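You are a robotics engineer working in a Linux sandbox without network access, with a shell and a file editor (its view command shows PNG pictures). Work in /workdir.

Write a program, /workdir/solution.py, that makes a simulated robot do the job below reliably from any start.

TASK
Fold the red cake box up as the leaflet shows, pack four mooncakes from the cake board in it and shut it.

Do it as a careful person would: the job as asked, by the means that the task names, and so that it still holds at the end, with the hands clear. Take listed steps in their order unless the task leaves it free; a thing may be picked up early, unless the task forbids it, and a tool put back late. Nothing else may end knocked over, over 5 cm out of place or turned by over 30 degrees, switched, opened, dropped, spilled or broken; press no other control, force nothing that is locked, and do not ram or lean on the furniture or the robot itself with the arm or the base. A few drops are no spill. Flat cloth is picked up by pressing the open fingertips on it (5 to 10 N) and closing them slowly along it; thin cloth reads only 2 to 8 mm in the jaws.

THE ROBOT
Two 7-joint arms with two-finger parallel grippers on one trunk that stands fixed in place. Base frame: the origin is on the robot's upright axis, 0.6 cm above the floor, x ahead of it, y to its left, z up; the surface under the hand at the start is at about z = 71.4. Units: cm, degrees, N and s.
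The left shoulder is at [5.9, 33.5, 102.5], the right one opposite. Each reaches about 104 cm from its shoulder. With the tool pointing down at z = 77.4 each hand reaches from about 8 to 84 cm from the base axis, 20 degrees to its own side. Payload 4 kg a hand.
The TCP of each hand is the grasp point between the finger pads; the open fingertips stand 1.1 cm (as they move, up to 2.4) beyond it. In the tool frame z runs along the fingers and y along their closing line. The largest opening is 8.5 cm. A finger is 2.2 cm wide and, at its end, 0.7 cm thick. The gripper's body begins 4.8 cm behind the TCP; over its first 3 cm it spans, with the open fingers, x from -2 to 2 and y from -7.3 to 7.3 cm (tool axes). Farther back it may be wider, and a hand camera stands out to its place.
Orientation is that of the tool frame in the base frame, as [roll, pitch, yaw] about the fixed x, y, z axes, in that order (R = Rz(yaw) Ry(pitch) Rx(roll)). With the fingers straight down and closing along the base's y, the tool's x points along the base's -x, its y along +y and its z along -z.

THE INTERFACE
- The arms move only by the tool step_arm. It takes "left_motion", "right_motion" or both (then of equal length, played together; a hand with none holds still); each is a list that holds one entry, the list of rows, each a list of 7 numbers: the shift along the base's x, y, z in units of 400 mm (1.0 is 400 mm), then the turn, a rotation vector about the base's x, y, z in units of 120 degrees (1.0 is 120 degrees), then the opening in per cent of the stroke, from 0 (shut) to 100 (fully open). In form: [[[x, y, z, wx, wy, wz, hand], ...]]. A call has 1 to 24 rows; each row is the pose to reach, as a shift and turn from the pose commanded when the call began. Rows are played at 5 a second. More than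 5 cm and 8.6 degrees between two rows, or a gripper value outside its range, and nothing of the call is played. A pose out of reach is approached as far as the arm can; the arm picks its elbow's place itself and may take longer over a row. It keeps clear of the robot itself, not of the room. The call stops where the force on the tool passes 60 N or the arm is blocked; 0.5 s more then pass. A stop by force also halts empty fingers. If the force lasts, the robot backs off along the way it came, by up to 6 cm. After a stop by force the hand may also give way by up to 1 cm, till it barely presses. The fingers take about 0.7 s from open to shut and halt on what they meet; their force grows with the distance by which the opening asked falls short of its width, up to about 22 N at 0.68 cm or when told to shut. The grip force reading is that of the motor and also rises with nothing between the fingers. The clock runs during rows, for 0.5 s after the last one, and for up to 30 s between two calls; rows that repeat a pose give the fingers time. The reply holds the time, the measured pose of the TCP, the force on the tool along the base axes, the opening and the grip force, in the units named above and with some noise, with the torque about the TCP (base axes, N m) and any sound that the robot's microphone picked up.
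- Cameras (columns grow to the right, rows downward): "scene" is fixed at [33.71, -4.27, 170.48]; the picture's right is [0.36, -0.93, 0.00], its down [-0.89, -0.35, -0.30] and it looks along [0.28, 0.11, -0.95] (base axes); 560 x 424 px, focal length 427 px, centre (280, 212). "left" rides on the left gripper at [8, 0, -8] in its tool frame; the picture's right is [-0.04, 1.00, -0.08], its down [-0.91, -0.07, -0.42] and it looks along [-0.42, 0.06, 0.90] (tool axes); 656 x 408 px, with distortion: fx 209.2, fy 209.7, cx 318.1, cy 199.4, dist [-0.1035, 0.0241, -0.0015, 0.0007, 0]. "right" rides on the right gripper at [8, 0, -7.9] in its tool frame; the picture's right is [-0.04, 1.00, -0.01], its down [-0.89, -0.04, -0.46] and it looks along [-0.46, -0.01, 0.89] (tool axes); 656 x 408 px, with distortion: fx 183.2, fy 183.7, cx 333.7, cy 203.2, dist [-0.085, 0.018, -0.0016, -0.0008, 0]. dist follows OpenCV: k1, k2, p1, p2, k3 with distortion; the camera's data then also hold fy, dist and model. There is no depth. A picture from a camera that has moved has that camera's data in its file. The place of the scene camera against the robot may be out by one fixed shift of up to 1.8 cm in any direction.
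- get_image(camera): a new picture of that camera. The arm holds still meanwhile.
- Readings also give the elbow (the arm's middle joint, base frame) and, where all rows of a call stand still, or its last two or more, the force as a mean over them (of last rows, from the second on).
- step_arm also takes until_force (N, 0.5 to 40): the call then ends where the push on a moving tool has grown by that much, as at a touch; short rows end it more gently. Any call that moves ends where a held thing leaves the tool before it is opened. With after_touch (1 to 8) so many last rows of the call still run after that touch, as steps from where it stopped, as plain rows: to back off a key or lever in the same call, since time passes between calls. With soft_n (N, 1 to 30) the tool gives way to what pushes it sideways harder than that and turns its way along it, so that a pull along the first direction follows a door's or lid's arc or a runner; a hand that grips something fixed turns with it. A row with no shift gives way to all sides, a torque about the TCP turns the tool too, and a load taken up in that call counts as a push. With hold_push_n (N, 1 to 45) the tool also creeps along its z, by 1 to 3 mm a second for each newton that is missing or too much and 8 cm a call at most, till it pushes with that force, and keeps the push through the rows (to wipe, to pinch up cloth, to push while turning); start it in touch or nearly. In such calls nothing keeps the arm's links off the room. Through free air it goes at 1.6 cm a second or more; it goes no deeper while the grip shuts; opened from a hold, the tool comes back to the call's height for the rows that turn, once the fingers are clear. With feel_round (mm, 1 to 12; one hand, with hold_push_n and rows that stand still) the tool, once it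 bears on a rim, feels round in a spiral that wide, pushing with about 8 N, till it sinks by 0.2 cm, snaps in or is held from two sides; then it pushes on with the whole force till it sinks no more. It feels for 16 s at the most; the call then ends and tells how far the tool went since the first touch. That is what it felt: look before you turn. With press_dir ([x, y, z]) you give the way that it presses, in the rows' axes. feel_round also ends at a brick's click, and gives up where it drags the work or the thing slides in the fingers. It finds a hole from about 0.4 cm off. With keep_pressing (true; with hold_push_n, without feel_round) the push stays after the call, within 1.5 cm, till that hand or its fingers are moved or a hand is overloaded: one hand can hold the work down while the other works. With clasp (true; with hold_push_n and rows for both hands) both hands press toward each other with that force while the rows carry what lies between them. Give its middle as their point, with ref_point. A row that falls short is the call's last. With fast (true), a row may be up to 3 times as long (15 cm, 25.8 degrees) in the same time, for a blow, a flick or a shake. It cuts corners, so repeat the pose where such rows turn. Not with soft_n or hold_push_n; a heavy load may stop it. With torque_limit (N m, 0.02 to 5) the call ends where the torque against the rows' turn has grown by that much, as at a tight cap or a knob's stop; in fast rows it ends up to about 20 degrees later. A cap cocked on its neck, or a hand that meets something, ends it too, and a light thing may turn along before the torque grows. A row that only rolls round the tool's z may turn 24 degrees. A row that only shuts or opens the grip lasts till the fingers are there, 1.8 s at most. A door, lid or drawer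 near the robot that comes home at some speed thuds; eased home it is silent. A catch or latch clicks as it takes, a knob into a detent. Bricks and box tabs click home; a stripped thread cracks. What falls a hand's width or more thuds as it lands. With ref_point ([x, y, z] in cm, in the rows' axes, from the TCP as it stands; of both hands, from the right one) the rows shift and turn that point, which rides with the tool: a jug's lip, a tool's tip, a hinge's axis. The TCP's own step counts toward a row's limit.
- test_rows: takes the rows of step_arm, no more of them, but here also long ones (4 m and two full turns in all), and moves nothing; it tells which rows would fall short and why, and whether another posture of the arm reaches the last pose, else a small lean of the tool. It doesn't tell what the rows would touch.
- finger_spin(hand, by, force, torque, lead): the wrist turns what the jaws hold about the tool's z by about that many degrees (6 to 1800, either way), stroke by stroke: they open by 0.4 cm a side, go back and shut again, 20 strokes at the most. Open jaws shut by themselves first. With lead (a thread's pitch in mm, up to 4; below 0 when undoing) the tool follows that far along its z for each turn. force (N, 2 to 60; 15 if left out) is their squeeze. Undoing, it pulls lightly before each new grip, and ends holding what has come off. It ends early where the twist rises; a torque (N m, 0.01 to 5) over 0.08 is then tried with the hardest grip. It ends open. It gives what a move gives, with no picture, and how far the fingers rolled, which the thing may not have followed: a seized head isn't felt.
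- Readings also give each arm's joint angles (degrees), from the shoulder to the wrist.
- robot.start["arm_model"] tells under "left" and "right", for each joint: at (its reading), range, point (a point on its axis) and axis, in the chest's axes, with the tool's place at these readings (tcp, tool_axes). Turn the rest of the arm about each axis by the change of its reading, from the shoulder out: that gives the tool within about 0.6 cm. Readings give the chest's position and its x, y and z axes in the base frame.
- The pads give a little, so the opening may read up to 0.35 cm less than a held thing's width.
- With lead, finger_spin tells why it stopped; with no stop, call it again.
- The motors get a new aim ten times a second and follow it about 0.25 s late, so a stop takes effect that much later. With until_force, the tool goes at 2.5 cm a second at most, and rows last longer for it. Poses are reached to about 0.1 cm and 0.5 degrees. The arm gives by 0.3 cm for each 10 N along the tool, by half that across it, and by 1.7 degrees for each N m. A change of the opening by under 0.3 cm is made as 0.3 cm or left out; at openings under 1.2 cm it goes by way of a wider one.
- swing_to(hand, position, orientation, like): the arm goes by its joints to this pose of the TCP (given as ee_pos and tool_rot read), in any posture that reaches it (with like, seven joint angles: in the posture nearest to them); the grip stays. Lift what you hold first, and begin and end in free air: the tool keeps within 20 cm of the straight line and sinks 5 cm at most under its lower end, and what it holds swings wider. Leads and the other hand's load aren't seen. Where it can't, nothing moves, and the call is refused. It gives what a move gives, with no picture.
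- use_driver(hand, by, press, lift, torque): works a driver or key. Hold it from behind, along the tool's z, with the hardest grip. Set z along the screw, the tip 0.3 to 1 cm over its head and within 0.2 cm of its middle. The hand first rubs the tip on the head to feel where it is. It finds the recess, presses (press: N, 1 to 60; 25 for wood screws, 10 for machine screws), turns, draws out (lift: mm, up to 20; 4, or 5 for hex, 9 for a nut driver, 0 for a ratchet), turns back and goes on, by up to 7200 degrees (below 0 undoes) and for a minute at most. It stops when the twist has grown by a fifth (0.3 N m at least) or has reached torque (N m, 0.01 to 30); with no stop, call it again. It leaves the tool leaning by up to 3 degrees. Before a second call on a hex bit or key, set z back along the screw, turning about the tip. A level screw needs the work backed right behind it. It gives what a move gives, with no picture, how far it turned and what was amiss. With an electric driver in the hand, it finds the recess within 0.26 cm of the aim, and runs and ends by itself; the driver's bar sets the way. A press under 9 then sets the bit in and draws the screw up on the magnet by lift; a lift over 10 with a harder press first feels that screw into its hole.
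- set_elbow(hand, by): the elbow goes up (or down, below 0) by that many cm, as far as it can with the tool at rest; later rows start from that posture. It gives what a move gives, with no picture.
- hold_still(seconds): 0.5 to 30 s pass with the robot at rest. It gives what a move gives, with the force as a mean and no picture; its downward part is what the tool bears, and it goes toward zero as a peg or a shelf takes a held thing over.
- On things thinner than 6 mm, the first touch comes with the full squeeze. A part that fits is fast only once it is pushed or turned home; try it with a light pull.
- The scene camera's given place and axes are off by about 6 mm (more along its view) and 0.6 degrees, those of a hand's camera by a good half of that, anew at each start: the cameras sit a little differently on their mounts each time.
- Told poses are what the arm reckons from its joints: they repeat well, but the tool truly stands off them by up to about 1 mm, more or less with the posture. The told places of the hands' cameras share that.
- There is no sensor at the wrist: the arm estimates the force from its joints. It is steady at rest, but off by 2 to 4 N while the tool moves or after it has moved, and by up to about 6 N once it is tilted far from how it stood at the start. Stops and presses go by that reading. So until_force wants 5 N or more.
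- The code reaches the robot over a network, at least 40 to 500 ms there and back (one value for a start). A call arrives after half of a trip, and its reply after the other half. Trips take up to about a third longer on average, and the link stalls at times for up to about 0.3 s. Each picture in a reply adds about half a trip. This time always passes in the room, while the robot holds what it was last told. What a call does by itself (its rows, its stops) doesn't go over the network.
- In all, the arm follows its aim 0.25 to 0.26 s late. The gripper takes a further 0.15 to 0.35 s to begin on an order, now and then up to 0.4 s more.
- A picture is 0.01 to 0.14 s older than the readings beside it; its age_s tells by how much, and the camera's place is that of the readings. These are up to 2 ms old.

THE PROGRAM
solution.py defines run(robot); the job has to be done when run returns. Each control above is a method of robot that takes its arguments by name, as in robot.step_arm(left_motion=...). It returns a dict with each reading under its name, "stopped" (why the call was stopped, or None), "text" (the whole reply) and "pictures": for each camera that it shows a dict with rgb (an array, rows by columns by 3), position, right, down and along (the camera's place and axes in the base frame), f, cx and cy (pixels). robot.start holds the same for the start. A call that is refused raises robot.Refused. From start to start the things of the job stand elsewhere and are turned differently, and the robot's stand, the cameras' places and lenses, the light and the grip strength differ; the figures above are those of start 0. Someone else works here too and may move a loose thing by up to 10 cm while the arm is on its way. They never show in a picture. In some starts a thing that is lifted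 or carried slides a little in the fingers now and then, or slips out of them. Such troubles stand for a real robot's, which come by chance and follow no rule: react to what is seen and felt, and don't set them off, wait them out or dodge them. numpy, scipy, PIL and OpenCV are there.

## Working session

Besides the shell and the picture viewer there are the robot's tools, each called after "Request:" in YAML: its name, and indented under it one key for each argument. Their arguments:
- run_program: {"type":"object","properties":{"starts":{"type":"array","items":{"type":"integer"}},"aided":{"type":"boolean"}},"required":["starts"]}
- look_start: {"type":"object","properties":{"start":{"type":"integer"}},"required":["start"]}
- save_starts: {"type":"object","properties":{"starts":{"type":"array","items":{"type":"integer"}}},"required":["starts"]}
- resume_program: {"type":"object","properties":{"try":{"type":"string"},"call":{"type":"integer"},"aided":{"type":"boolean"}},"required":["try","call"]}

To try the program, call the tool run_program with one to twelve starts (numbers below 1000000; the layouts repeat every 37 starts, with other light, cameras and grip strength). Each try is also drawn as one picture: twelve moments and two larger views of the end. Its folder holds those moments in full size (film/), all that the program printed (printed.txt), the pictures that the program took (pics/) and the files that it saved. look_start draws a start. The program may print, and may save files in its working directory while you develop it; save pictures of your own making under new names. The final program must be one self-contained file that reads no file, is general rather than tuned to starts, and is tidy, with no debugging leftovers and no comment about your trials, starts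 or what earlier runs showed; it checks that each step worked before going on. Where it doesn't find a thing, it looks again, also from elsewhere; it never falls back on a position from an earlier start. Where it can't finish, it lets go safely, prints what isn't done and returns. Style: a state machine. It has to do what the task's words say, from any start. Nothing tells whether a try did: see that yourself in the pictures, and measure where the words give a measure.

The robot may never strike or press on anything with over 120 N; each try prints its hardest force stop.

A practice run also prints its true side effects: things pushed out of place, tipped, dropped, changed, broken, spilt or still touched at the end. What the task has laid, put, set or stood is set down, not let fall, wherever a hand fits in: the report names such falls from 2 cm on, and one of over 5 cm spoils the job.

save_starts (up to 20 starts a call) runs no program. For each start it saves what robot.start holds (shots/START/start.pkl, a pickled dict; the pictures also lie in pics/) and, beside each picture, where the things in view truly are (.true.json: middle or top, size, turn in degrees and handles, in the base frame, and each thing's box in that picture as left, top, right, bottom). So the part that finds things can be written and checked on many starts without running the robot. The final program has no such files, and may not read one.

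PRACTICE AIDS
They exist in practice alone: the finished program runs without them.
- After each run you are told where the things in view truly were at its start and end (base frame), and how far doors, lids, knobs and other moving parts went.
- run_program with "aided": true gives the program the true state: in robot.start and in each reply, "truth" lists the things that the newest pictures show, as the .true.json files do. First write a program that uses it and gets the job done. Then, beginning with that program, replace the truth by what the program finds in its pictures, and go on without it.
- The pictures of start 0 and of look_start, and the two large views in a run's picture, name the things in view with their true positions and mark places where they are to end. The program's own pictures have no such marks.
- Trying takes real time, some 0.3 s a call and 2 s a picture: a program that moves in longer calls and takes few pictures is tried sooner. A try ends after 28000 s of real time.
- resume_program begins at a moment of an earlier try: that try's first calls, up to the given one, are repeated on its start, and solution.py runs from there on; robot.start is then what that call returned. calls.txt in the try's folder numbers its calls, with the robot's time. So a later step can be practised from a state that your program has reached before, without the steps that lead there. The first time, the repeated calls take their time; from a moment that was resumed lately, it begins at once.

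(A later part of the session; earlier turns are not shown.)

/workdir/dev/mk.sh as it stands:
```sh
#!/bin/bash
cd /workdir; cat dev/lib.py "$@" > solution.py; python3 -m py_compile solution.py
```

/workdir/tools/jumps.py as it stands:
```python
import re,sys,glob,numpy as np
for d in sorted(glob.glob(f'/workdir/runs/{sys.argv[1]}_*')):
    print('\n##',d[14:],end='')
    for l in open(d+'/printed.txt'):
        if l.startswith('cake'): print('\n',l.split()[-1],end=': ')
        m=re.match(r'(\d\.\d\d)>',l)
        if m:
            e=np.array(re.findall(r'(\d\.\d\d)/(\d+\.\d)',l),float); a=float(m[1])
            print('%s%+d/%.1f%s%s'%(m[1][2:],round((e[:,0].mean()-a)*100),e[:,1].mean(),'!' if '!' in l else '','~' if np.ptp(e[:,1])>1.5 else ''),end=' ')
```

Request:
run_program:
  starts: [55,58,52]
  aided: true

```text
start 55: the program ran to its end; ended at 383 s after 207 calls; force stops 0; side effects: none; picture: runs/073_start55/film.png
truly, at the start (base frame, cm): red cake box middle [55.1, 5.8, 72.1], turned -116.0 degrees; mooncake middle [64.8, -29.5, 74.4], turned -26.0 degrees; red cake box inside top [55.2, 5.8, 72.3], turned -116.0 degrees; mooncake middle [53.8, -31.3, 74.4], turned 52.0 degrees; mooncake middle [61.1, -22.9, 74.4], turned 24.0 degrees; mooncake middle [51.8, -24.7, 74.4], turned 12.0 degrees; red cake box front wall middle [45.8, 10.5, 72.1], turned to -0.0 degrees (shut 90.0, open 0.0); red cake box left side middle [59.5, 14.6, 72.1], turned to 0.0 degrees (shut 90.0, open 0.0); red cake box wall top middle [43.6, 11.6, 72.1], turned to -0.0 degrees (shut 90.0, open 0.0); red cake box left front ear middle [50.0, 19.3, 72.1], turned to -0.0 degrees (shut 90.0, open 0.0); red cake box inner wall middle [41.4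, 12.7, 72.1], turned to 0.0 degrees (shut 90.0, open 0.0); red cake box right side middle [50.7, -2.9, 72.1], turned to 0.0 degrees (shut 90.0, open 0.0); red cake box back wall middle [64.3, 1.2, 72.1], turned to -0.0 degrees (shut 90.0, open 0.0); red cake box right front ear middle [41.3, 1.8, 72.1], turned to -0.0 degrees (shut 90.0, open 0.0); red cake box left back ear middle [68.6, 10.0, 72.1], turned to 0.0 degrees (shut 90.0, open 0.0); red cake box right back ear middle [59.9, -7.5, 72.1], turned to 0.0 degrees (shut 90.0, open 0.0)
truly, at the end (base frame, cm): red cake box middle [55.1, 5.8, 72.1], turned -116.0 degrees; mooncake middle [64.7, -29.6, 74.4], turned -27.0 degrees; red cake box inside top [55.2, 5.8, 72.3], turned -116.0 degrees; mooncake middle [53.7, -31.3, 74.4], turned 53.0 degrees; mooncake middle [61.1, -22.9, 74.4], turned 24.0 degrees; mooncake middle [52.1, -24.3, 74.4], turned 11.0 degrees; cake board middle [58.1, -27.1, 72.6], turned 9.0 degrees; red cake box right back ear middle [59.9, -7.5, 72.1], turned to 0.0 degrees (shut 90.0, open 0.0); red cake box right side middle [50.7, -2.9, 72.1], turned to 0.0 degrees (shut 90.0, open 0.0); red cake box right lid wing middle [69.4, -11.2, 72.1], turned to 0.0 degrees (shut 90.0, open 0.0); red cake box right front ear middle [41.3, 1.8, 72.1], turned to -0.0 degrees (shut 90.0, open 0.0); red cake box back wall middle [64.3, 1.2, 72.1], turned to -0.0 degrees (shut 90.0, open 0.0); red cake box lid middle [73.1, -3.1, 72.1], turned to 0.0 degrees (shut 90.0, open 0.0); red cake box lid flap middle [81.5, -7.3, 72.1], turned to 0.0 degrees (shut 90.0, open 0.0); red cake box left front ear middle [50.0, 19.3, 72.1], turned to -0.0 degrees (shut 90.0, open 0.0); red cake box front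 wall middle [45.8, 10.5, 72.1], turned to -0.0 degrees (shut 90.0, open 0.0)
truly, parts that move: red cake box front wall turns from 90 (shut) to 0 (open) degrees: -0 at the start, -0 to -0 on the way, -0 at the end; red cake box left side turns from 90 (shut) to 0 (open) degrees: 0 at the start, 0 to 0 on the way, 0 at the end; red cake box wall top turns from 90 (shut) to 0 (open) degrees: -0 at the start, -0 to -0 on the way, -0 at the end; red cake box left front ear turns from 90 (shut) to 0 (open) degrees: -0 at the start, -0 to -0 on the way, -0 at the end; red cake box inner wall turns from 90 (shut) to 0 (open) degrees: 0 at the start, 0 to 0 on the way, 0 at the end; red cake box right side turns from 90 (shut) to 0 (open) degrees: 0 at the start, 0 to 0 on the way, 0 at the end; red cake box back wall turns from 90 (shut) to 0 (open) degrees: -0 at the start, -0 to -0 on the way, -0 at the end; red cake box right front ear turns from 90 (shut) to 0 (open) degrees: -0 at the start, -0 to -0 on the way, -0 at the end

start 58: the program ran to its end; ended at 407 s after 255 calls; force stops 0; side effects: mooncake broken; mooncake broken; picture: runs/073_start58/film.png
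truly, at the start (base frame, cm): red cake box middle [53.5, 0.3, 71.7], turned -69.0 degrees; mooncake middle [49.8, -31.0, 74.1], turned 31.0 degrees; red cake box inside top [53.7, 0.4, 71.8], turned -69.0 degrees; mooncake middle [47.7, -20.6, 74.1], turned 11.0 degrees; mooncake middle [59.9, -28.0, 74.1], turned -124.0 degrees; mooncake middle [57.5, -21.7, 74.1], turned -175.0 degrees; red cake box front wall middle [43.9, -3.4, 71.7], turned to -0.0 degrees (shut 90.0, open 0.0); red cake box left front ear middle [40.2, 5.7, 71.7], turned to -0.0 degrees (shut 90.0, open 0.0); red cake box left side middle [50.0, 9.5, 71.7], turned to 0.0 degrees (shut 90.0, open 0.0); red cake box wall top middle [41.5, -4.3, 71.7], turned to -0.0 degrees (shut 90.0, open 0.0); red cake box inner wall middle [39.3, -5.2, 71.7], turned to 0.0 degrees (shut 90.0, open 0.0); red cake box right front ear middle [47.2, -12.6, 71.7], turned to -0.0 degrees (shut 90.0, open 0.0); red cake box right side middle [57.0, -8.8, 71.7], turned to 0.0 degrees (shut 90.0, open 0.0); red cake box left back ear middle [59.6, 13.1, 71.7], turned to 0.0 degrees (shut 90.0, open 0.0); red cake box back wall middle [63.1, 4.0, 71.7], turned to -0.0 degrees (shut 90.0, open 0.0); red cake box right back ear middle [66.6, -5.1, 71.7], turned to 0.0 degrees (shut 90.0, open 0.0)
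truly, at the end (base frame, cm): red cake box middle [53.5, 0.3, 71.7], turned -69.0 degrees; mooncake middle [49.8, -31.0, 74.1], turned 34.0 degrees; red cake box inside top [53.7, 0.4, 71.8], turned -69.0 degrees; mooncake middle [47.7, -20.6, 74.1], turned 11.0 degrees; mooncake middle [60.0, -28.0, 74.1], turned -124.0 degrees; mooncake middle [57.6, -21.7, 74.1], turned -170.0 degrees; cake board middle [54.2, -24.4, 72.1], turned -88.0 degrees; red cake box right side middle [57.0, -8.8, 71.7], turned to 0.0 degrees (shut 90.0, open 0.0); red cake box right front ear middle [47.2, -12.6, 71.7], turned to -0.0 degrees (shut 90.0, open 0.0); red cake box right back ear middle [66.6, -5.1, 71.7], turned to 0.0 degrees (shut 90.0, open 0.0); red cake box front wall middle [43.9, -3.4, 71.7], turned to -0.0 degrees (shut 90.0, open 0.0); red cake box wall top middle [41.5, -4.3, 71.7], turned to -0.0 degrees (shut 90.0, open 0.0); red cake box inner wall middle [39.3, -5.2, 71.7], turned to 0.0 degrees (shut 90.0, open 0.0); red cake box back wall middle [63.1, 4.0, 71.7], turned to -0.0 degrees (shut 90.0, open 0.0); red cake box right lid wing middle [75.7, -0.6, 71.7], turned to 0.0 degrees (shut 90.0, open 0.0); red cake box left side middle [50.0, 9.5, 71.7], turned to 0.0 degrees (shut 90.0, open 0.0)
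truly, parts that move: red cake box front wall turns from 90 (shut) to 0 (open) degrees: -0 at the start, -0 to -0 on the way, -0 at the end; red cake box left front ear turns from 90 (shut) to 0 (open) degrees: -0 at the start, -0 to -0 on the way, -0 at the end; red cake box left side turns from 90 (shut) to 0 (open) degrees: 0 at the start, 0 to 0 on the way, 0 at the end; red cake box wall top turns from 90 (shut) to 0 (open) degrees: -0 at the start, -0 to -0 on the way, -0 at the end; red cake box inner wall turns from 90 (shut) to 0 (open) degrees: 0 at the start, 0 to 0 on the way, 0 at the end; red cake box right front ear turns from 90 (shut) to 0 (open) degrees: -0 at the start, -0 to -0 on the way, -0 at the end; red cake box right side turns from 90 (shut) to 0 (open) degrees: 0 at the start, 0 to 0 on the way, 0 at the end; red cake box left back ear turns from 90 (shut) to 0 (open) degrees: 0 at the start, 0 to 0 on the way, 0 at the end

start 52: the program ran to its end; ended at 299 s after 198 calls; force stops 0; side effects: mooncake broken; picture: runs/073_start52/film.png
truly, at the start (base frame, cm): red cake box middle [53.7, 18.7, 72.9], turned -61.0 degrees; mooncake middle [58.8, -10.7, 75.1], turned 23.0 degrees; red cake box inside top [53.8, 18.7, 73.0], turned -61.0 degrees; mooncake middle [54.5, -16.5, 75.1], turned -153.0 degrees; mooncake middle [60.1, -19.4, 75.1], turned 116.0 degrees; mooncake middle [67.5, -9.9, 75.1], turned -42.0 degrees; red cake box front wall middle [44.7, 13.6, 72.9], turned to -0.0 degrees (shut 90.0, open 0.0); red cake box left side middle [48.9, 27.2, 72.9], turned to 0.0 degrees (shut 90.0, open 0.0); cake board middle [61.0, -14.1, 73.3], turned -120.0 degrees; red cake box wall top middle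 [42.5, 12.4, 72.9], turned to 0.0 degrees (shut 90.0, open 0.0); red cake box right side middle [58.5, 10.1, 72.9], turned to 0.0 degrees (shut 90.0, open 0.0); red cake box left front ear middle [39.7, 22.1, 72.9], turned to -0.0 degrees (shut 90.0, open 0.0); red cake box back wall middle [62.7, 23.7, 72.9], turned to -0.0 degrees (shut 90.0, open 0.0); red cake box inner wall middle [40.4, 11.2, 72.9], turned to 0.0 degrees (shut 90.0, open 0.0); red cake box right front ear middle [49.3, 5.0, 72.9], turned to -0.0 degrees (shut 90.0, open 0.0); red cake box left back ear middle [57.9, 32.2, 72.9], turned to 0.0 degrees (shut 90.0, open 0.0)
truly, at the end (base frame, cm): red cake box middle [53.7, 18.7, 72.9], turned -61.0 degrees; mooncake middle [58.8, -10.7, 75.1], turned 23.0 degrees; red cake box inside top [53.8, 18.7, 73.0], turned -61.0 degrees; mooncake middle [54.3, -16.5, 75.1], turned -153.0 degrees; mooncake middle [60.3, -19.2, 75.1], turned 116.0 degrees; mooncake middle [67.6, -9.8, 75.1], turned -40.0 degrees; cake board middle [60.9, -14.1, 73.3], turned -120.0 degrees; red cake box right side middle [58.5, 10.1, 72.9], turned to 0.0 degrees (shut 90.0, open 0.0); red cake box right front ear middle [49.3, 5.0, 72.9], turned to -0.0 degrees (shut 90.0, open 0.0); red cake box right back ear middle [67.4, 15.1, 72.9], turned to 0.0 degrees (shut 90.0, open 0.0); red cake box left side middle [48.9, 27.2, 72.9], turned to 0.0 degrees (shut 90.0, open 0.0); red cake box right lid wing middle [75.8, 20.9, 72.9], turned to 0.0 degrees (shut 90.0, open 0.0); red cake box left back ear middle [57.9, 32.2, 72.9], turned to 0.0 degrees (shut 90.0, open 0.0); red cake box front wall middle [44.7, 13.6, 72.9], turned to -0.0 degrees (shut 90.0, open 0.0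); red cake box wall top middle [42.5, 12.4, 72.9], turned to 0.0 degrees (shut 90.0, open 0.0); red cake box back wall middle [62.7, 23.7, 72.9], turned to -0.0 degrees (shut 90.0, open 0.0)
truly, parts that move: red cake box front wall turns from 90 (shut) to 0 (open) degrees: -0 at the start, -0 to -0 on the way, -0 at the end; red cake box left side turns from 90 (shut) to 0 (open) degrees: 0 at the start, 0 to 0 on the way, 0 at the end; red cake box wall top turns from 90 (shut) to 0 (open) degrees: 0 at the start, 0 to 0 on the way, 0 at the end; red cake box right side turns from 90 (shut) to 0 (open) degrees: 0 at the start, 0 to 0 on the way, 0 at the end; red cake box left front ear turns from 90 (shut) to 0 (open) degrees: -0 at the start, -0 to -0 on the way, -0 at the end; red cake box back wall turns from 90 (shut) to 0 (open) degrees: -0 at the start, -0 to -0 on the way, -0 at the end; red cake box inner wall turns from 90 (shut) to 0 (open) degrees: 0 at the start, 0 to 0 on the way, 0 at the end; red cake box right front ear turns from 90 (shut) to 0 (open) degrees: -0 at the start, -0 to -0 on the way, -0 at the end
```

```bash
cd /workdir && python3 tools/jumps.py 073; echo; sed -n 18,26p runs/073_start58/printed.txt
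```

```text
## 073_start52
 4.8: 52+16/8.5 54+14/8.2 56+17/7.3 58+15/7.9 60+13/5.7 62-2/0.1! 64-4/0.1 66+5/0.1 68+5/0.1 70+0/0.1 72+4/0.1 74+7/0.1 76+3/0.1 78+0/0.1 80+1/0.1 82-1/0.1 84-1/0.1 86-2/0.2 
 4.8: 52+14/12.7! 54-2/0.1! 
 4.8: 52+16/10.1 54+14/9.5 56+12/9.0 58+5/11.0 60+13/6.3 62+1/0.3! 64-1/0.2 66+2/0.0 68+8/0.1 70+3/0.1 72+1/0.1 74-1/0.1 76+3/0.2 78-2/0.1 80-1/0.1 82-1/0.1 84+5/0.1 86+3/0.3 
 4.8: 48+20/9.9 45+23/10.2 42+18/14.7 39+24/12.8 36+24/15.8 33+27/16.4 30+30/16.9 27+33/17.0 24+31/22.5 21+31/24.3 18+34/25.3 15+37/27.0 12+40/28.3 09+36/31.6 06+39/32.2 03+42/30.3 00+39/33.8 97+40/34.4 94+43/34.4 91+41/34.7 88+44/35.7 85+47/35.3 
## 073_start55
 4.9: 42+18/4.3 44+16/3.8 46+18/3.3 48+16/3.2 50+14/3.4 52+15/2.5 54+13/2.4 56+11/2.2 58+9/2.1 60+7/2.0 62+5/2.8 64+8/1.5 66+11/0.3! 68-1/0.3 70-3/0.1 72+4/0.1 74+2/0.1 76+4/0.1 78+2/0.1 80+0/0.1 82+6/0.1 84+0/0.1 86+6/0.1 88+4/0.1 90+2/0.1 92-4/0.1 94+6/0.0 96+4/0.1 
 4.9: 42+17/4.3 44+15/4.4 46+15/3.4 48+1/1.2 50+2/0.4 52+4/0.4 54+2/0.3 56+0/0.1 
 4.9: 42+18/4.7 44+20/4.3 46+14/4.3 48+19/3.1 50-3/4.9!~ 
 4.9: 58+6/1.9 55+9/1.6 52+12/1.8 49+11/2.0 46+14/3.3! 43+16/2.8 40+16/3.6 37+19/4.2 34+18/4.8 31+21/4.9 28+20/5.4 25+23/6.6 22+26/6.2 19+25/8.1 16+24/6.6 13+27/8.0 10+29/8.3 07+29/8.9 04+36/8.7 01+30/8.5 98+34/9.3 95+37/8.9 
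## 073_start58
 4.8: 32+3/4.1 34+7/2.7 36+9/2.3 38-3/4.4 40+5/1.8 42+6/1.7 44+4/1.7 46+6/1.3 48+4/1.2 50+2/1.2 52+4/1.0 54-1/0.9 56+0/1.1 58+1/1.0 60+7/0.6 62+5/0.5 64+3/0.8 66+1/0.1 68-1/0.1 70+1/0.1 72-1/0.2 74-3/0.1 76+5/0.1 78-1/0.3 80+5/0.0 82+3/0.1 84+1/0.1 86+6/0.0 
 4.8: 32+9/3.2 34+7/3.2 36+5/2.8 38-3/4.2 40+8/2.3 42-7/4.0 44+4/1.9 46-5/3.1 48+4/1.6 50+2/1.8 52+0/1.4 54+2/1.2 56+0/1.1 58-2/1.0 60+6/1.1 62+5/0.9 64+3/0.4 66+1/0.9 68-1/0.8 70+7/0.1 72+5/0.0 74-3/0.1 76-5/0.1 78+4/0.1 80+1/0.0 82-1/0.1 84+4/0.1 86+2/0.1 
 4.8: 32-4/4.8 34+7/2.4 36+9/0.0! 
 4.8: 48-7/4.2 45-10/4.4 42+6/2.4 39+6/3.1~ 36-2/4.6 33+2/3.8 30+1/4.5 27-7/4.7 24-4/4.7 21+3/3.4 18+6/4.1 15+1/4.9 12+0/4.7 09+7/3.9 06+6/4.8 03+5/5.3 00+8/5.1 97+8/5.3 94+7/5.7 91+0/0.1! 
4.64>4.67/1.2(2.0) 4.67/0.2 4.67/0.9
4.66>4.67/0.1(2.3) 4.67/0.1 4.67/0.0
4.68>4.67/0.1(2.0) 4.67/0.0 4.67/0.1
4.70>4.71/0.1(2.0) 4.71/0.1 4.71/0.0
4.72>4.71/0.0(2.3) 4.71/0.2 4.71/0.3
4.74>4.71/0.1(2.2) 4.71/0.1 4.71/0.0
4.76>4.81/0.0(2.0) 4.81/0.1 4.81/0.1
4.78>4.77/0.1(2.1) 4.77/0.8 4.77/0.0
4.80>4.85/0.0(2.2) 4.85/0.1 4.85/0.0
```

```bash
cd /workdir && wc -l src/*.py && cat src/p7_pack.py
```

```text
  171 src/p0_base.py
  191 src/p1_vision.py
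   57 src/p1_x_cakes.py
  118 src/p2_table.py
  206 src/p3_arms.py
  412 src/p5_job.py
  153 src/p6_lid.py
  137 src/p7_pack.py
   51 src/p8_run.py
  107 src/p9_dev.py
 1603 total
class Packing(Workplace):
    """The state that packs the cakes, one at a time, with the right hand."""

    SLOTS = vec((-3.2, 3.5), (3.2, 3.5), (-3.2, -2.95), (3.2, -2.95))
    WALLS = along_outline([(-7.5, -7.3), (7.5, -7.3), (7.5, 7.7), (-7.5, 7.7)], 0.5)[0]
    CAKE_LOOKOUTS = ((62, -18), (46, -24), (40, -8), (68, 2), (56, -32))
    GENTLE_GRIP, NOTCH = 2.2, 0.06
    sample_cake = None
    rounds = 0

    def in_box(self, point):
        return np.all(abs((point - self.box.origin) @ self.box.axes[:, :2]) < SIDE_X)

    def see_cakes(self):
        """The cakes that the right hand's camera shows, wherever they stand.

        One that is not clearly on the board gets a height that suits both board and table.
        """
        view, table_z = self.view(RIGHT), self.box['z']
        height = table_z + BOARD + CAKE_HEIGHT / 2
        self.sample_cake = self.sample_cake or next(iter(spot_cakes(view, height)), None)
        if not self.sample_cake:
            return []
        board, cakes = np.median(self.sample_cake.surroundings, 0), []
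        for patch in spot_cakes(view, height, self.sample_cake.colour):
            on_board = np.mean(np.linalg.norm(patch.surroundings - board, axis=1) < 0.15) > 0.45
            base = CARD if self.in_box(patch.place) else BOARD if on_board else 0.6 * BOARD
            cakes.append(measure_cake(view, vec(*patch.place[:2], table_z + base)))
        return cakes

    def search_cakes(self):
        for x, y in self.CAKE_LOOKOUTS:
            self.arms.travel(RIGHT, self.arms.reaching(RIGHT, vec(x, y, self.box['z'] + 22), upright(-X)))
            cakes = [cake for cake in self.see_cakes() if not self.in_box(cake.foot)]
            if cakes:
                return cakes
        raise Setback('there is no further cake in sight')

    def look_into_box(self):
        """The free slots, the cakes in the box, and those of them that are off the slots."""
        self.park(LEFT)
        box = self.look(LEFT)
        self.arms.travel(RIGHT, self.arms.reaching(RIGHT, box.point(4, 0, 17), upright(-box.ex)))
        cakes = [cake for cake in self.see_cakes() if self.in_box(cake.foot)]
        slots = placed(self.SLOTS, box.pose)[0]
        distances = np.array([np.linalg.norm(slots - cake.foot[:2], axis=1) for cake in cakes]).reshape(-1, 4)
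        seated = distances < 1.3
        return self.SLOTS[~seated.any(0)], cakes, [c for c, s in zip(cakes, seated.any(1)) if not s]

    def plan_grip(self, cake, cakes):
        """The awkwardness and rotation of the best grip on a cake: pads level, fingers clear."""
        rims = [other.foot[:2] + CAKE_RADIUS * ROUND for other in cakes if other is not cake]
        obstacles = np.vstack([placed(self.WALLS, self.box.pose)[0], *rims])

        def rated(azimuth):
            rotation = self.arms.in_reach(RIGHT, cake.foot + 9 * Z, upright(heading(azimuth)))
            fingers = cake.foot + np.outer((-1, 1), rotation[:, 1]) * (CAKE_RADIUS + 1.2)
            room = np.linalg.norm(fingers[:, None, :2] - obstacles, axis=-1).min()
            return max(2.8 - room, 0) ** 2 + (6 * rotation[2, 1]) ** 2 + abs(azimuth - 45) / 300, rotation

        return min(map(rated, range(-45, 136, 10)), key=first)

    def around(self, foot, rotation, gap):
        """The pose that has the pads on either side of a cake which stands at foot."""
        return Pose(foot + CAKE_HEIGHT / 2 * Z + 0.5 * rotation[:, 2], rotation, gap)

    def take_cake(self, choice, cakes):
        """Close the fingers, little by little, on the one of choice that is the easiest to get at."""
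        arms = self.arms
        cake = min(choice, key=lambda c: self.plan_grip(c, cakes)[0] + np.linalg.norm(c.foot - self.box.origin) / 40)
        for _ in range(TRIES):
            rotation, before = self.plan_grip(cake, cakes)[1], cake.foot
            arms.travel(RIGHT, self.around(before + 9 * Z, rotation, STROKE))
            cakes = self.see_cakes()
            require(cakes, 'the cake has gone')
            cake = min(cakes, key=lambda c: np.linalg.norm(c.foot - before))
            if np.linalg.norm(cake.foot - before) < 1.5:
                break
        else:
            raise Setback('the cake does not stay in its place')
        width = np.clip(2 * cake.radius + 0.65, 4.7, 5.5)
        arms.move(RIGHT, self.around(cake.foot - 5 * rotation[:, 2], rotation, width + 1.2), dwell=2)
        grip = self.around(cake.foot, rotation, width)
        arms.travel(RIGHT, grip.opened(width + 1.2), step=0.8)
        for gap in np.arange(width + 0.3, width - 1.3, -self.NOTCH):
            arms.move(RIGHT, grip.opened(gap + 0.5), grip.opened(gap), dwell=2)
            if arms.squeeze(RIGHT) > self.GENTLE_GRIP:
                return cake
        raise Setback('there is no cake between the fingers')

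    def carry_in(self, cake, slot):
        """Carry the cake low over the table, lift it over the wall and set it down in the slot."""
        arms = self.arms
        _, taken, gap = arms.aim[RIGHT]
        rotation = arms.in_reach(RIGHT, self.box.point(*slot, 4), upright(unit(self.box.ey - self.box.ex)))
        dip = CAKE_RADIUS * np.linalg.norm((rotation @ taken[2])[:2])

        def over(x, y, z, wider=0):
            return self.around(self.box.point(x, y, z), rotation, gap + wider)

        if self.in_box(cake.foot):
            arms.move(RIGHT, arms.aim[RIGHT].shifted(3.6 * Z), over(*slot, 4), step=1, carrying=True)
        else:
            lifted = self.around(vec(*cake.foot[:2], self.box['z'] + 4.8), taken, gap)
            arms.move(RIGHT, lifted, step=1, carrying=True)
            arms.move(RIGHT, over(13, slot[1], 4.8 + dip), step=2.5, carrying=True)
            before = self.look(LEFT).origin
            high = 5.3 + dip + before[2] + BOARD - cake.foot[2]
            arms.move(RIGHT, over(11, slot[1], high), over(4, slot[1], high), over(*slot, high - 1),
                      step=2, carrying=True)
            require(np.linalg.norm(self.look(LEFT).origin - before) < 1.5, 'the box has been moved')
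        arms.move(RIGHT, over(*slot, CARD - 0.1), step=0.6, dwell=1)
        arms.move(RIGHT, over(*slot, CARD - 0.1, 0.8), dwell=3)
        arms.move(RIGHT, arms.aim[RIGHT].shifted(-8 * rotation[:, 2]), step=1.5)

    def put_back(self, grip):
        above = (pose.shifted((self.box['z'] + 7 - pose.tip[2]) * Z) for pose in (self.arms.aim[RIGHT], grip))
        self.arms.move(RIGHT, *above, grip, step=1)

    def pack_cakes(self):
        free, inside, astray = self.look_into_box()
        if not len(free):
            return None
        self.rounds += 1
        require(self.rounds <= 3 * len(self.SLOTS), 'the cakes do not get into their places')
        cakes = inside if astray else self.search_cakes()
        cake = self.take_cake(astray or cakes, cakes)
        grip = self.arms.aim[RIGHT]
        try:
            self.carry_in(cake, free[0])
        except Setback as trouble:
            if not isinstance(trouble, Slipped):
                self.put_back(grip)
            raise
        return AGAIN
```

```bash
cd /workdir && cat src/p1_x_cakes.py src/p8_run.py src/p9_dev.py; cat mk.sh; ls; ls tools
```

```text
CAKE_RADIUS, CAKE_HEIGHT, BOARD = 2.5, 2.6, 1.2
ROUND = polar(np.arange(0, 360, 15)).T
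Cake = collections.namedtuple('Cake', 'foot radius')
Patch = collections.namedtuple('Patch', 'place colour surroundings')


def spot_cakes(view, height, colour=None):
    """Find round patches of a cake's size at this height, the clearest first.

    With no colour given, a patch has to be golden brown against something pale.
    """
    span = np.arange(-36, 36, 0.4)
    cells = lattice(span, span, [0])[:, :, 0] + view.aimed_at(height)
    chroma = view.colours(view.chroma, cells)

    def ring(radius):
        return np.array([np.roll(chroma, step, (0, 1)) for step in np.round(ROUND * radius / 0.4).astype(int)])

    def unlike(a, b):
        return np.clip(np.linalg.norm(a - b, axis=-1) / 0.2 - 0.5, 0, 1)

    inner, outer = ring(1.6), ring(3.7)
    own = np.median(inner, 0)
    score = unlike(outer, own).mean(0) - unlike(inner, own).mean(0) / 3
    score -= ndimage.uniform_filter(1 - abs(sample(view.score, view.project(cells), order=0)), 18) / 2
    if colour is None:
        redder, bluer = np.moveaxis(own - outer, -1, 0)
        pale = np.clip(np.minimum(redder, -2 * bluer - redder) / 0.2, 0, 1).mean(0)
        score -= np.maximum(0.8 - pale, 0) / 2
    else:
        score -= np.maximum(np.linalg.norm(own - colour, axis=-1) - 0.12, 0)
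    score, found = np.nan_to_num(score), []
    while score.max() > 0.8:
        i, j = np.unravel_index(score.argmax(), score.shape)
        near = np.linalg.norm(cells - cells[i, j], axis=-1) < 4
        found.append(Patch(cells[near & (score > score[i, j] - 0.1)].mean(0), own[i, j], outer[:, i, j]))
        score[near] = 0
    return found


def measure_cake(view, foot):
    """Fit an upright cylinder to the outline of the cake that stands at about this place."""
    radius, steps = CAKE_RADIUS, np.arange(-1.2, 1.21, 0.05)
    spokes = np.column_stack([polar(np.arange(0, 360, 5)).T, np.zeros(72)])
    terms = np.column_stack([spokes[:, :2], np.ones(72)])
    for _ in range(3):
        rim = foot + radius * spokes
        rim[:, 2] += CAKE_HEIGHT * (((rim - view.eye) * spokes).sum(1) > 0)
        chroma = view.colours(view.chroma, rim[:, None] + steps[:, None] * spokes[:, None], 0)
        slope = np.linalg.norm(ndimage.gaussian_filter(chroma, (1, 2, 0), order=(0, 1, 0)), axis=-1)
        offsets, weights = steps[(slope / (1 + steps ** 2)).argmax(1)], slope.max(1) / slope.max()
        shift = optimize.least_squares(lambda p: weights * (terms @ p - offsets), np.zeros(3),
                                       loss='soft_l1', f_scale=0.05).x
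        foot, radius = foot + vec(*shift[:2], 0), radius + shift[2]
    return Cake(foot, radius)


class Job(Survey, Tray, Lid, Packing):
    """The state machine. A state that meets a setback lets go, looks again and has another try."""

    def states(self):
        return {
            'find the box': self.find_box,
            'feel the table': self.feel_table,
            'map the table': self.map_table,
            'fold one side up': self.fold_first_side,
            'turn the box to the hands': partial(self.slide_box, FOR_WALLS, FOR_FRONT, FOR_LID),
            'fold the other side up': self.fold_second_side,
            'fold the right front ear in': partial(self.fold_ear, RIGHT, 'front'),
            'fold the right back ear in': partial(self.fold_ear, RIGHT, 'back'),
            'fold the left front ear in': partial(self.fold_ear, LEFT, 'front'),
            'fold the left back ear in': partial(self.fold_ear, LEFT, 'back'),
            'make room for the front': partial(self.slide_box, FOR_FRONT, FOR_LID),
            'fold the front wall up': self.fold_front,
            'roll the inner wall in': self.roll_inner_wall,
            'make room for the lid': partial(self.slide_box, FOR_LID, FOR_PACKING),
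            'raise the lid': self.raise_lid,
            'fold the left wing in': partial(self.fold_wing, LEFT),
            'fold the right wing in': partial(self.fold_wing, RIGHT),
            'fold the flap': self.fold_flap,
            'bring the box to the cakes': partial(self.slide_box, FOR_PACKING),
            'pack the cakes': self.pack_cakes,
            'shut the lid': self.shut_lid,
        }

    def run(self):
        actions = self.states()
        order = [*actions, DONE]
        state, setbacks = order[0], 0
        while state != DONE:
            try:
                if self.in_work:
                    self.inspect()
                if actions[state]() != AGAIN:
                    state = order[order.index(state) + 1]
                setbacks, self.in_work = 0, {}
            except (Setback, self.robot.Refused) as trouble:
                print(f'Setback at "{state}": {trouble}')
                self.let_go()
                setbacks += 1
                if setbacks == TRIES:
                    print('Not done:', '; '.join(order[order.index(state):-1]))
                    return
        print('The box is folded, packed and shut.')


def run(robot):
    Job(robot).run()


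# ======================= development hooks
import pickle, os, traceback
np.set_printoptions(precision=2, suppress=True, linewidth=220)
TN = {'front wall': 'front', 'wall top': 'rim', 'inner wall': 'inner', 'back wall': 'back', 'lid flap': 'flap', 'left lid wing': 'left wing', 'right lid wing': 'right wing'}
def short(n): return ''.join(w[0] for w in n.split()).upper() if ' ' in n else n[:2]
class Spy:
    def __init__(s, r): s.r = r; s.start = r.start; s.Refused = r.Refused; s.n = 0; s.th = {}; s.cakes = []; s.pics = []; s.log = []
    def __getattr__(s, k):
        def f(**kw):
            rep = getattr(s.r, k)(**kw); s.n += 1
            if k == 'get_image':
                s.pics.append((kw['camera'], s.n, rep['pictures'][kw['camera']]['position']))
                t = rep.get('truth') or []
                if isinstance(t, dict): t = t.get('things', t)
                s.cakes = [q for q in t if q['name'] == 'mooncake']
                for q in t: n = q['name'].replace('red cake box ', ''); s.th[TN.get(n, n)] = q
            else:
                s.th = {}; s.pics = []
                t = [l for l in rep['text'].split('\n') if not l.startswith(('left_', 'right_', 'chest', 'time'))]
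                t = [l for l in t if re.search('stopped|reach|heard|clear|short|block', l)]
                if t: print(f'   [{s.n}] !!', ' | '.join(t)[:260])
            return rep
        return f
def truth_pose(th):
    PIV = {'left side': (-7.65, 0), 'right side': (7.65, 0), 'front': (0, -8.15), 'back': (0, 8.15)}
    m = [v for k, v in PIV.items() if k in th]; w = [th[k]['pivot'][:2] for k in PIV if k in th]
    if 'red cake box' in th: m.append((0, 0)); w.append(th['red cake box']['centre'][:2])
    if len(m) < 2: return None
    m = np.array(m, float); w = np.array(w); mc = m - m.mean(0); wc = w - w.mean(0)
    a = np.degrees(np.arctan2((mc[:, 0] * wc[:, 1] - mc[:, 1] * wc[:, 0]).sum(), (mc * wc).sum()))
    return vec(*(w.mean(0) - turn(Z, a)[:2, :2] @ m.mean(0)), a)
_look = Workplace.look; _agree = View.agreement; AG = []
def agreement(v, b): a = _agree(v, b); AG.append(a); return a
View.agreement = agreement
def look(self, *hands, **kw):
    r = self.robot; prior = self.box; AG.clear(); r.pics = []; loose = set(self.loose)
    try: return _look(self, *hands, **kw)
    finally:
        tp = truth_pose(r.th); b = self.box; ang = {k: v['now'] for k, v in r.th.items() if 'now' in v}
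        err = '' if tp is None else 'err %s %.1f' % ((b.pose - tp)[:2] @ b.axes[:2, :2], wrap(b['yaw'] - tp[2]))
        show = [k for k in PANELS if k in (kw.get('folds') or ()) or abs(ang.get(k, b[k]) - b[k]) > 8]
        print(f' [{r.n}] look', ''.join(h[0] for h in hands), np.round(b.pose, 1), err, 'ag', np.round(AG, 2), ' '.join(f"{short(k)}={b[k]:.0f}/{ang.get(k, np.nan):.0f}" for k in show), ('TILT %s' % r.th['red cake box']['tilt']) if r.th.get('red cake box', {}).get('tilt') else '')
        r.log.append(dict(n=r.n, pics=r.pics, prior=prior.state, fit=b.state, kw=kw, loose=loose, pose=tp, ang=ang, mounts=dict(self.mounts), levels=dict(self.red_levels)))
Workplace.look = look
_see = Packing.see_cakes
def see_cakes(self):
    r = self.robot; r.pics = []; got = _see(self); T = [vec(*q['centre']) for q in r.cakes]; txt = []
    for c in got:
        q = min(r.cakes, key=lambda q: np.linalg.norm(q['centre'][:2] - c.foot[:2]), default=None)
        txt.append('%s' % np.round(c.foot, 1) if q is None else '%s dD%.1f' % (np.round(c.foot - vec(*q['centre'][:2], q['foot_top_z'][0]), 1), 2 * c.radius - q['size'][0]))
    print(f' [{r.n}] cakes {len(got)}/{len(T)}', ' '.join(txt), 'IN', *[np.round((t - self.box.origin) @ self.box.axes, 1) for t in T if self.in_box(t)])
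    r.log.append(dict(n=r.n, pics=r.pics, fit=self.box.state, cakes=r.cakes, sample=self.sample_cake and tuple(self.sample_cake), mounts=dict(self.mounts), levels=dict(self.red_levels)))
    if CHEAT: got += [Cake(vec(*q['centre'][:2], q['foot_top_z'][0]), 2.3) for q in r.cakes if self.in_box(vec(*q['centre'])) and all(np.linalg.norm(q['centre'][:2] - c.foot[:2]) > 2 for c in got)]
    return got
Packing.see_cakes = see_cakes
CHEAT = False
_play = Arms.play
PEEK = set(); NOW = [0]; SHOWN = {}; JOB = []
def play(self, paths, **kw):
    try: return _play(self, paths, **kw)
    finally:
        r = self.robot; b = JOB[0].box
        for h in paths:
            g = self.give(h); q = self.reply[h + '_joint angles']; tip = self.measured(h).tip
            if b: tip, g = (tip - b.origin) @ b.axes, g @ b.axes
            print(f'      .[{r.n}] {h[0]}', np.round(tip, 1), 'give', g, 'gap', self.opening(h), self.reply[h + '_grip_force'], '# q', np.round(q).astype(int), 'el', np.round(self.reply[h + '_elbow']).astype(int))
        if NOW[0] in PEEK and tip[2] < 10:
            r.get_image(camera=h); t = r.th.get('red cake box', {}); tp = truth_pose(r.th)
            print('      >', '' if tp is None else np.round(np.r_[(tp - b.pose)[:2] @ b.axes[:2, :2], wrap(tp[2] - b['yaw'])], 1), t.get('tilt') or '', ' '.join(f"{short(k)}={v['now']:.0f}" for k, v in sorted(r.th.items()) if 'now' in v and abs(v['now'] - SHOWN.get(k, 0)) > 1.5 and not SHOWN.update({k: v['now']})))
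Arms.play = play
_states = Job.states
def states(self):
    acts = _states(self); out = {}
    for i, (k, f) in enumerate(acts.items()):
        def g(i=i, k=k, f=f):
            print(f'=== {i} {k} (after call {self.robot.n})'); snap(self, i); NOW[0] = i
            try: res = f()
            except Setback:
                if i in PEEK: raise RuntimeError(traceback.format_exc().split('\n')[-2]) from None
                raise
            if 'calib' in k or 'map' in k: print('   mounts', self.mounts, self.red_levels, 'z %.2f' % self.box['z'], self.robot.th.get('red cake box', {}).get('centre'), 'edge', self.table.edge)
            return res
        if FROM <= i <= TO: out[k] = g
    return out
def snap(self, i):
    d = {k: v for k, v in vars(self).items() if k not in ('robot', 'arms', 'box', 'table', 'sample_cake')}
    if not os.path.exists(f'state{i}.pkl'): pickle.dump((d, self.box and self.box.state, self.table and vars(self.table), self.robot.n), open(f'state{i}.pkl', 'wb'))
Job.states = states
def run(robot):
    global FROM, TO, STATE
    spy = Spy(robot); job = Job(spy); JOB.append(job)
    if ':' in STATE:
        def off(c):
            n = pickle.load(open(f'/workdir/runs/{c[0]}/state{c[1]}.pkl', 'rb'))[3]
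            t = [float(l.split()[1]) for l in open(f'/workdir/runs/{c[0]}/calls.txt') if l.split()[0] == str(n)]
            return abs(t[0] - robot.start['time_s'])
        c = min((c.split(':') for c in STATE.split(',')), key=off); STATE, FROM, TO = c[0], int(c[1]), int(c[2])
    if STATE:
        d, b, t, spy.n = pickle.load(open(f'/workdir/runs/{STATE}/state{FROM}.pkl', 'rb')); vars(job).update(d); job.box = Box(**b)
        job.in_work = globals().get('IN_WORK', {}) if off((STATE, FROM)) > 1 else job.in_work
        if t: job.table = TableMap.__new__(TableMap); vars(job.table).update(t)
    try: job.run(); snap(job, TO + 1); print('=== end after call', spy.n)
    except Exception: t = traceback.format_exc().split('\n'); print(*t[-2 if 'Setback' in t[-2] else -7:], sep='\n')
    finally:
        pickle.dump(spy.log, open('looks.pkl', 'wb')); print(' ' * 3000)
#!/bin/bash
# mk.sh            -> final program ; mk.sh FROM TO [STATE] [TRIES] -> with dev hooks
cd /workdir
if [ -z "$1" ]; then cat src/p[0-8]_*.py > solution.py; else cat src/p[0-9]_*.py > solution.py; echo "FROM, TO, STATE = $1, $2, '$3'" >> solution.py; echo "PEEK = [$4]" >> solution.py; fi
python3 -m py_compile solution.py
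__pycache__
dev
mk.sh
pics
runs
shots
solution.py
src
start0
t_in.py
tools
v
board.py
cam.py
grips.py
jumps.py
last.sh
log.sh
maps.py
mont.py
orthoall.py
ov.py
peek.sh
sub.py
sum.sh
t_blank.py
t_cake.py
t_loose.py
t_map.py
t_plan.py
truth.py
```

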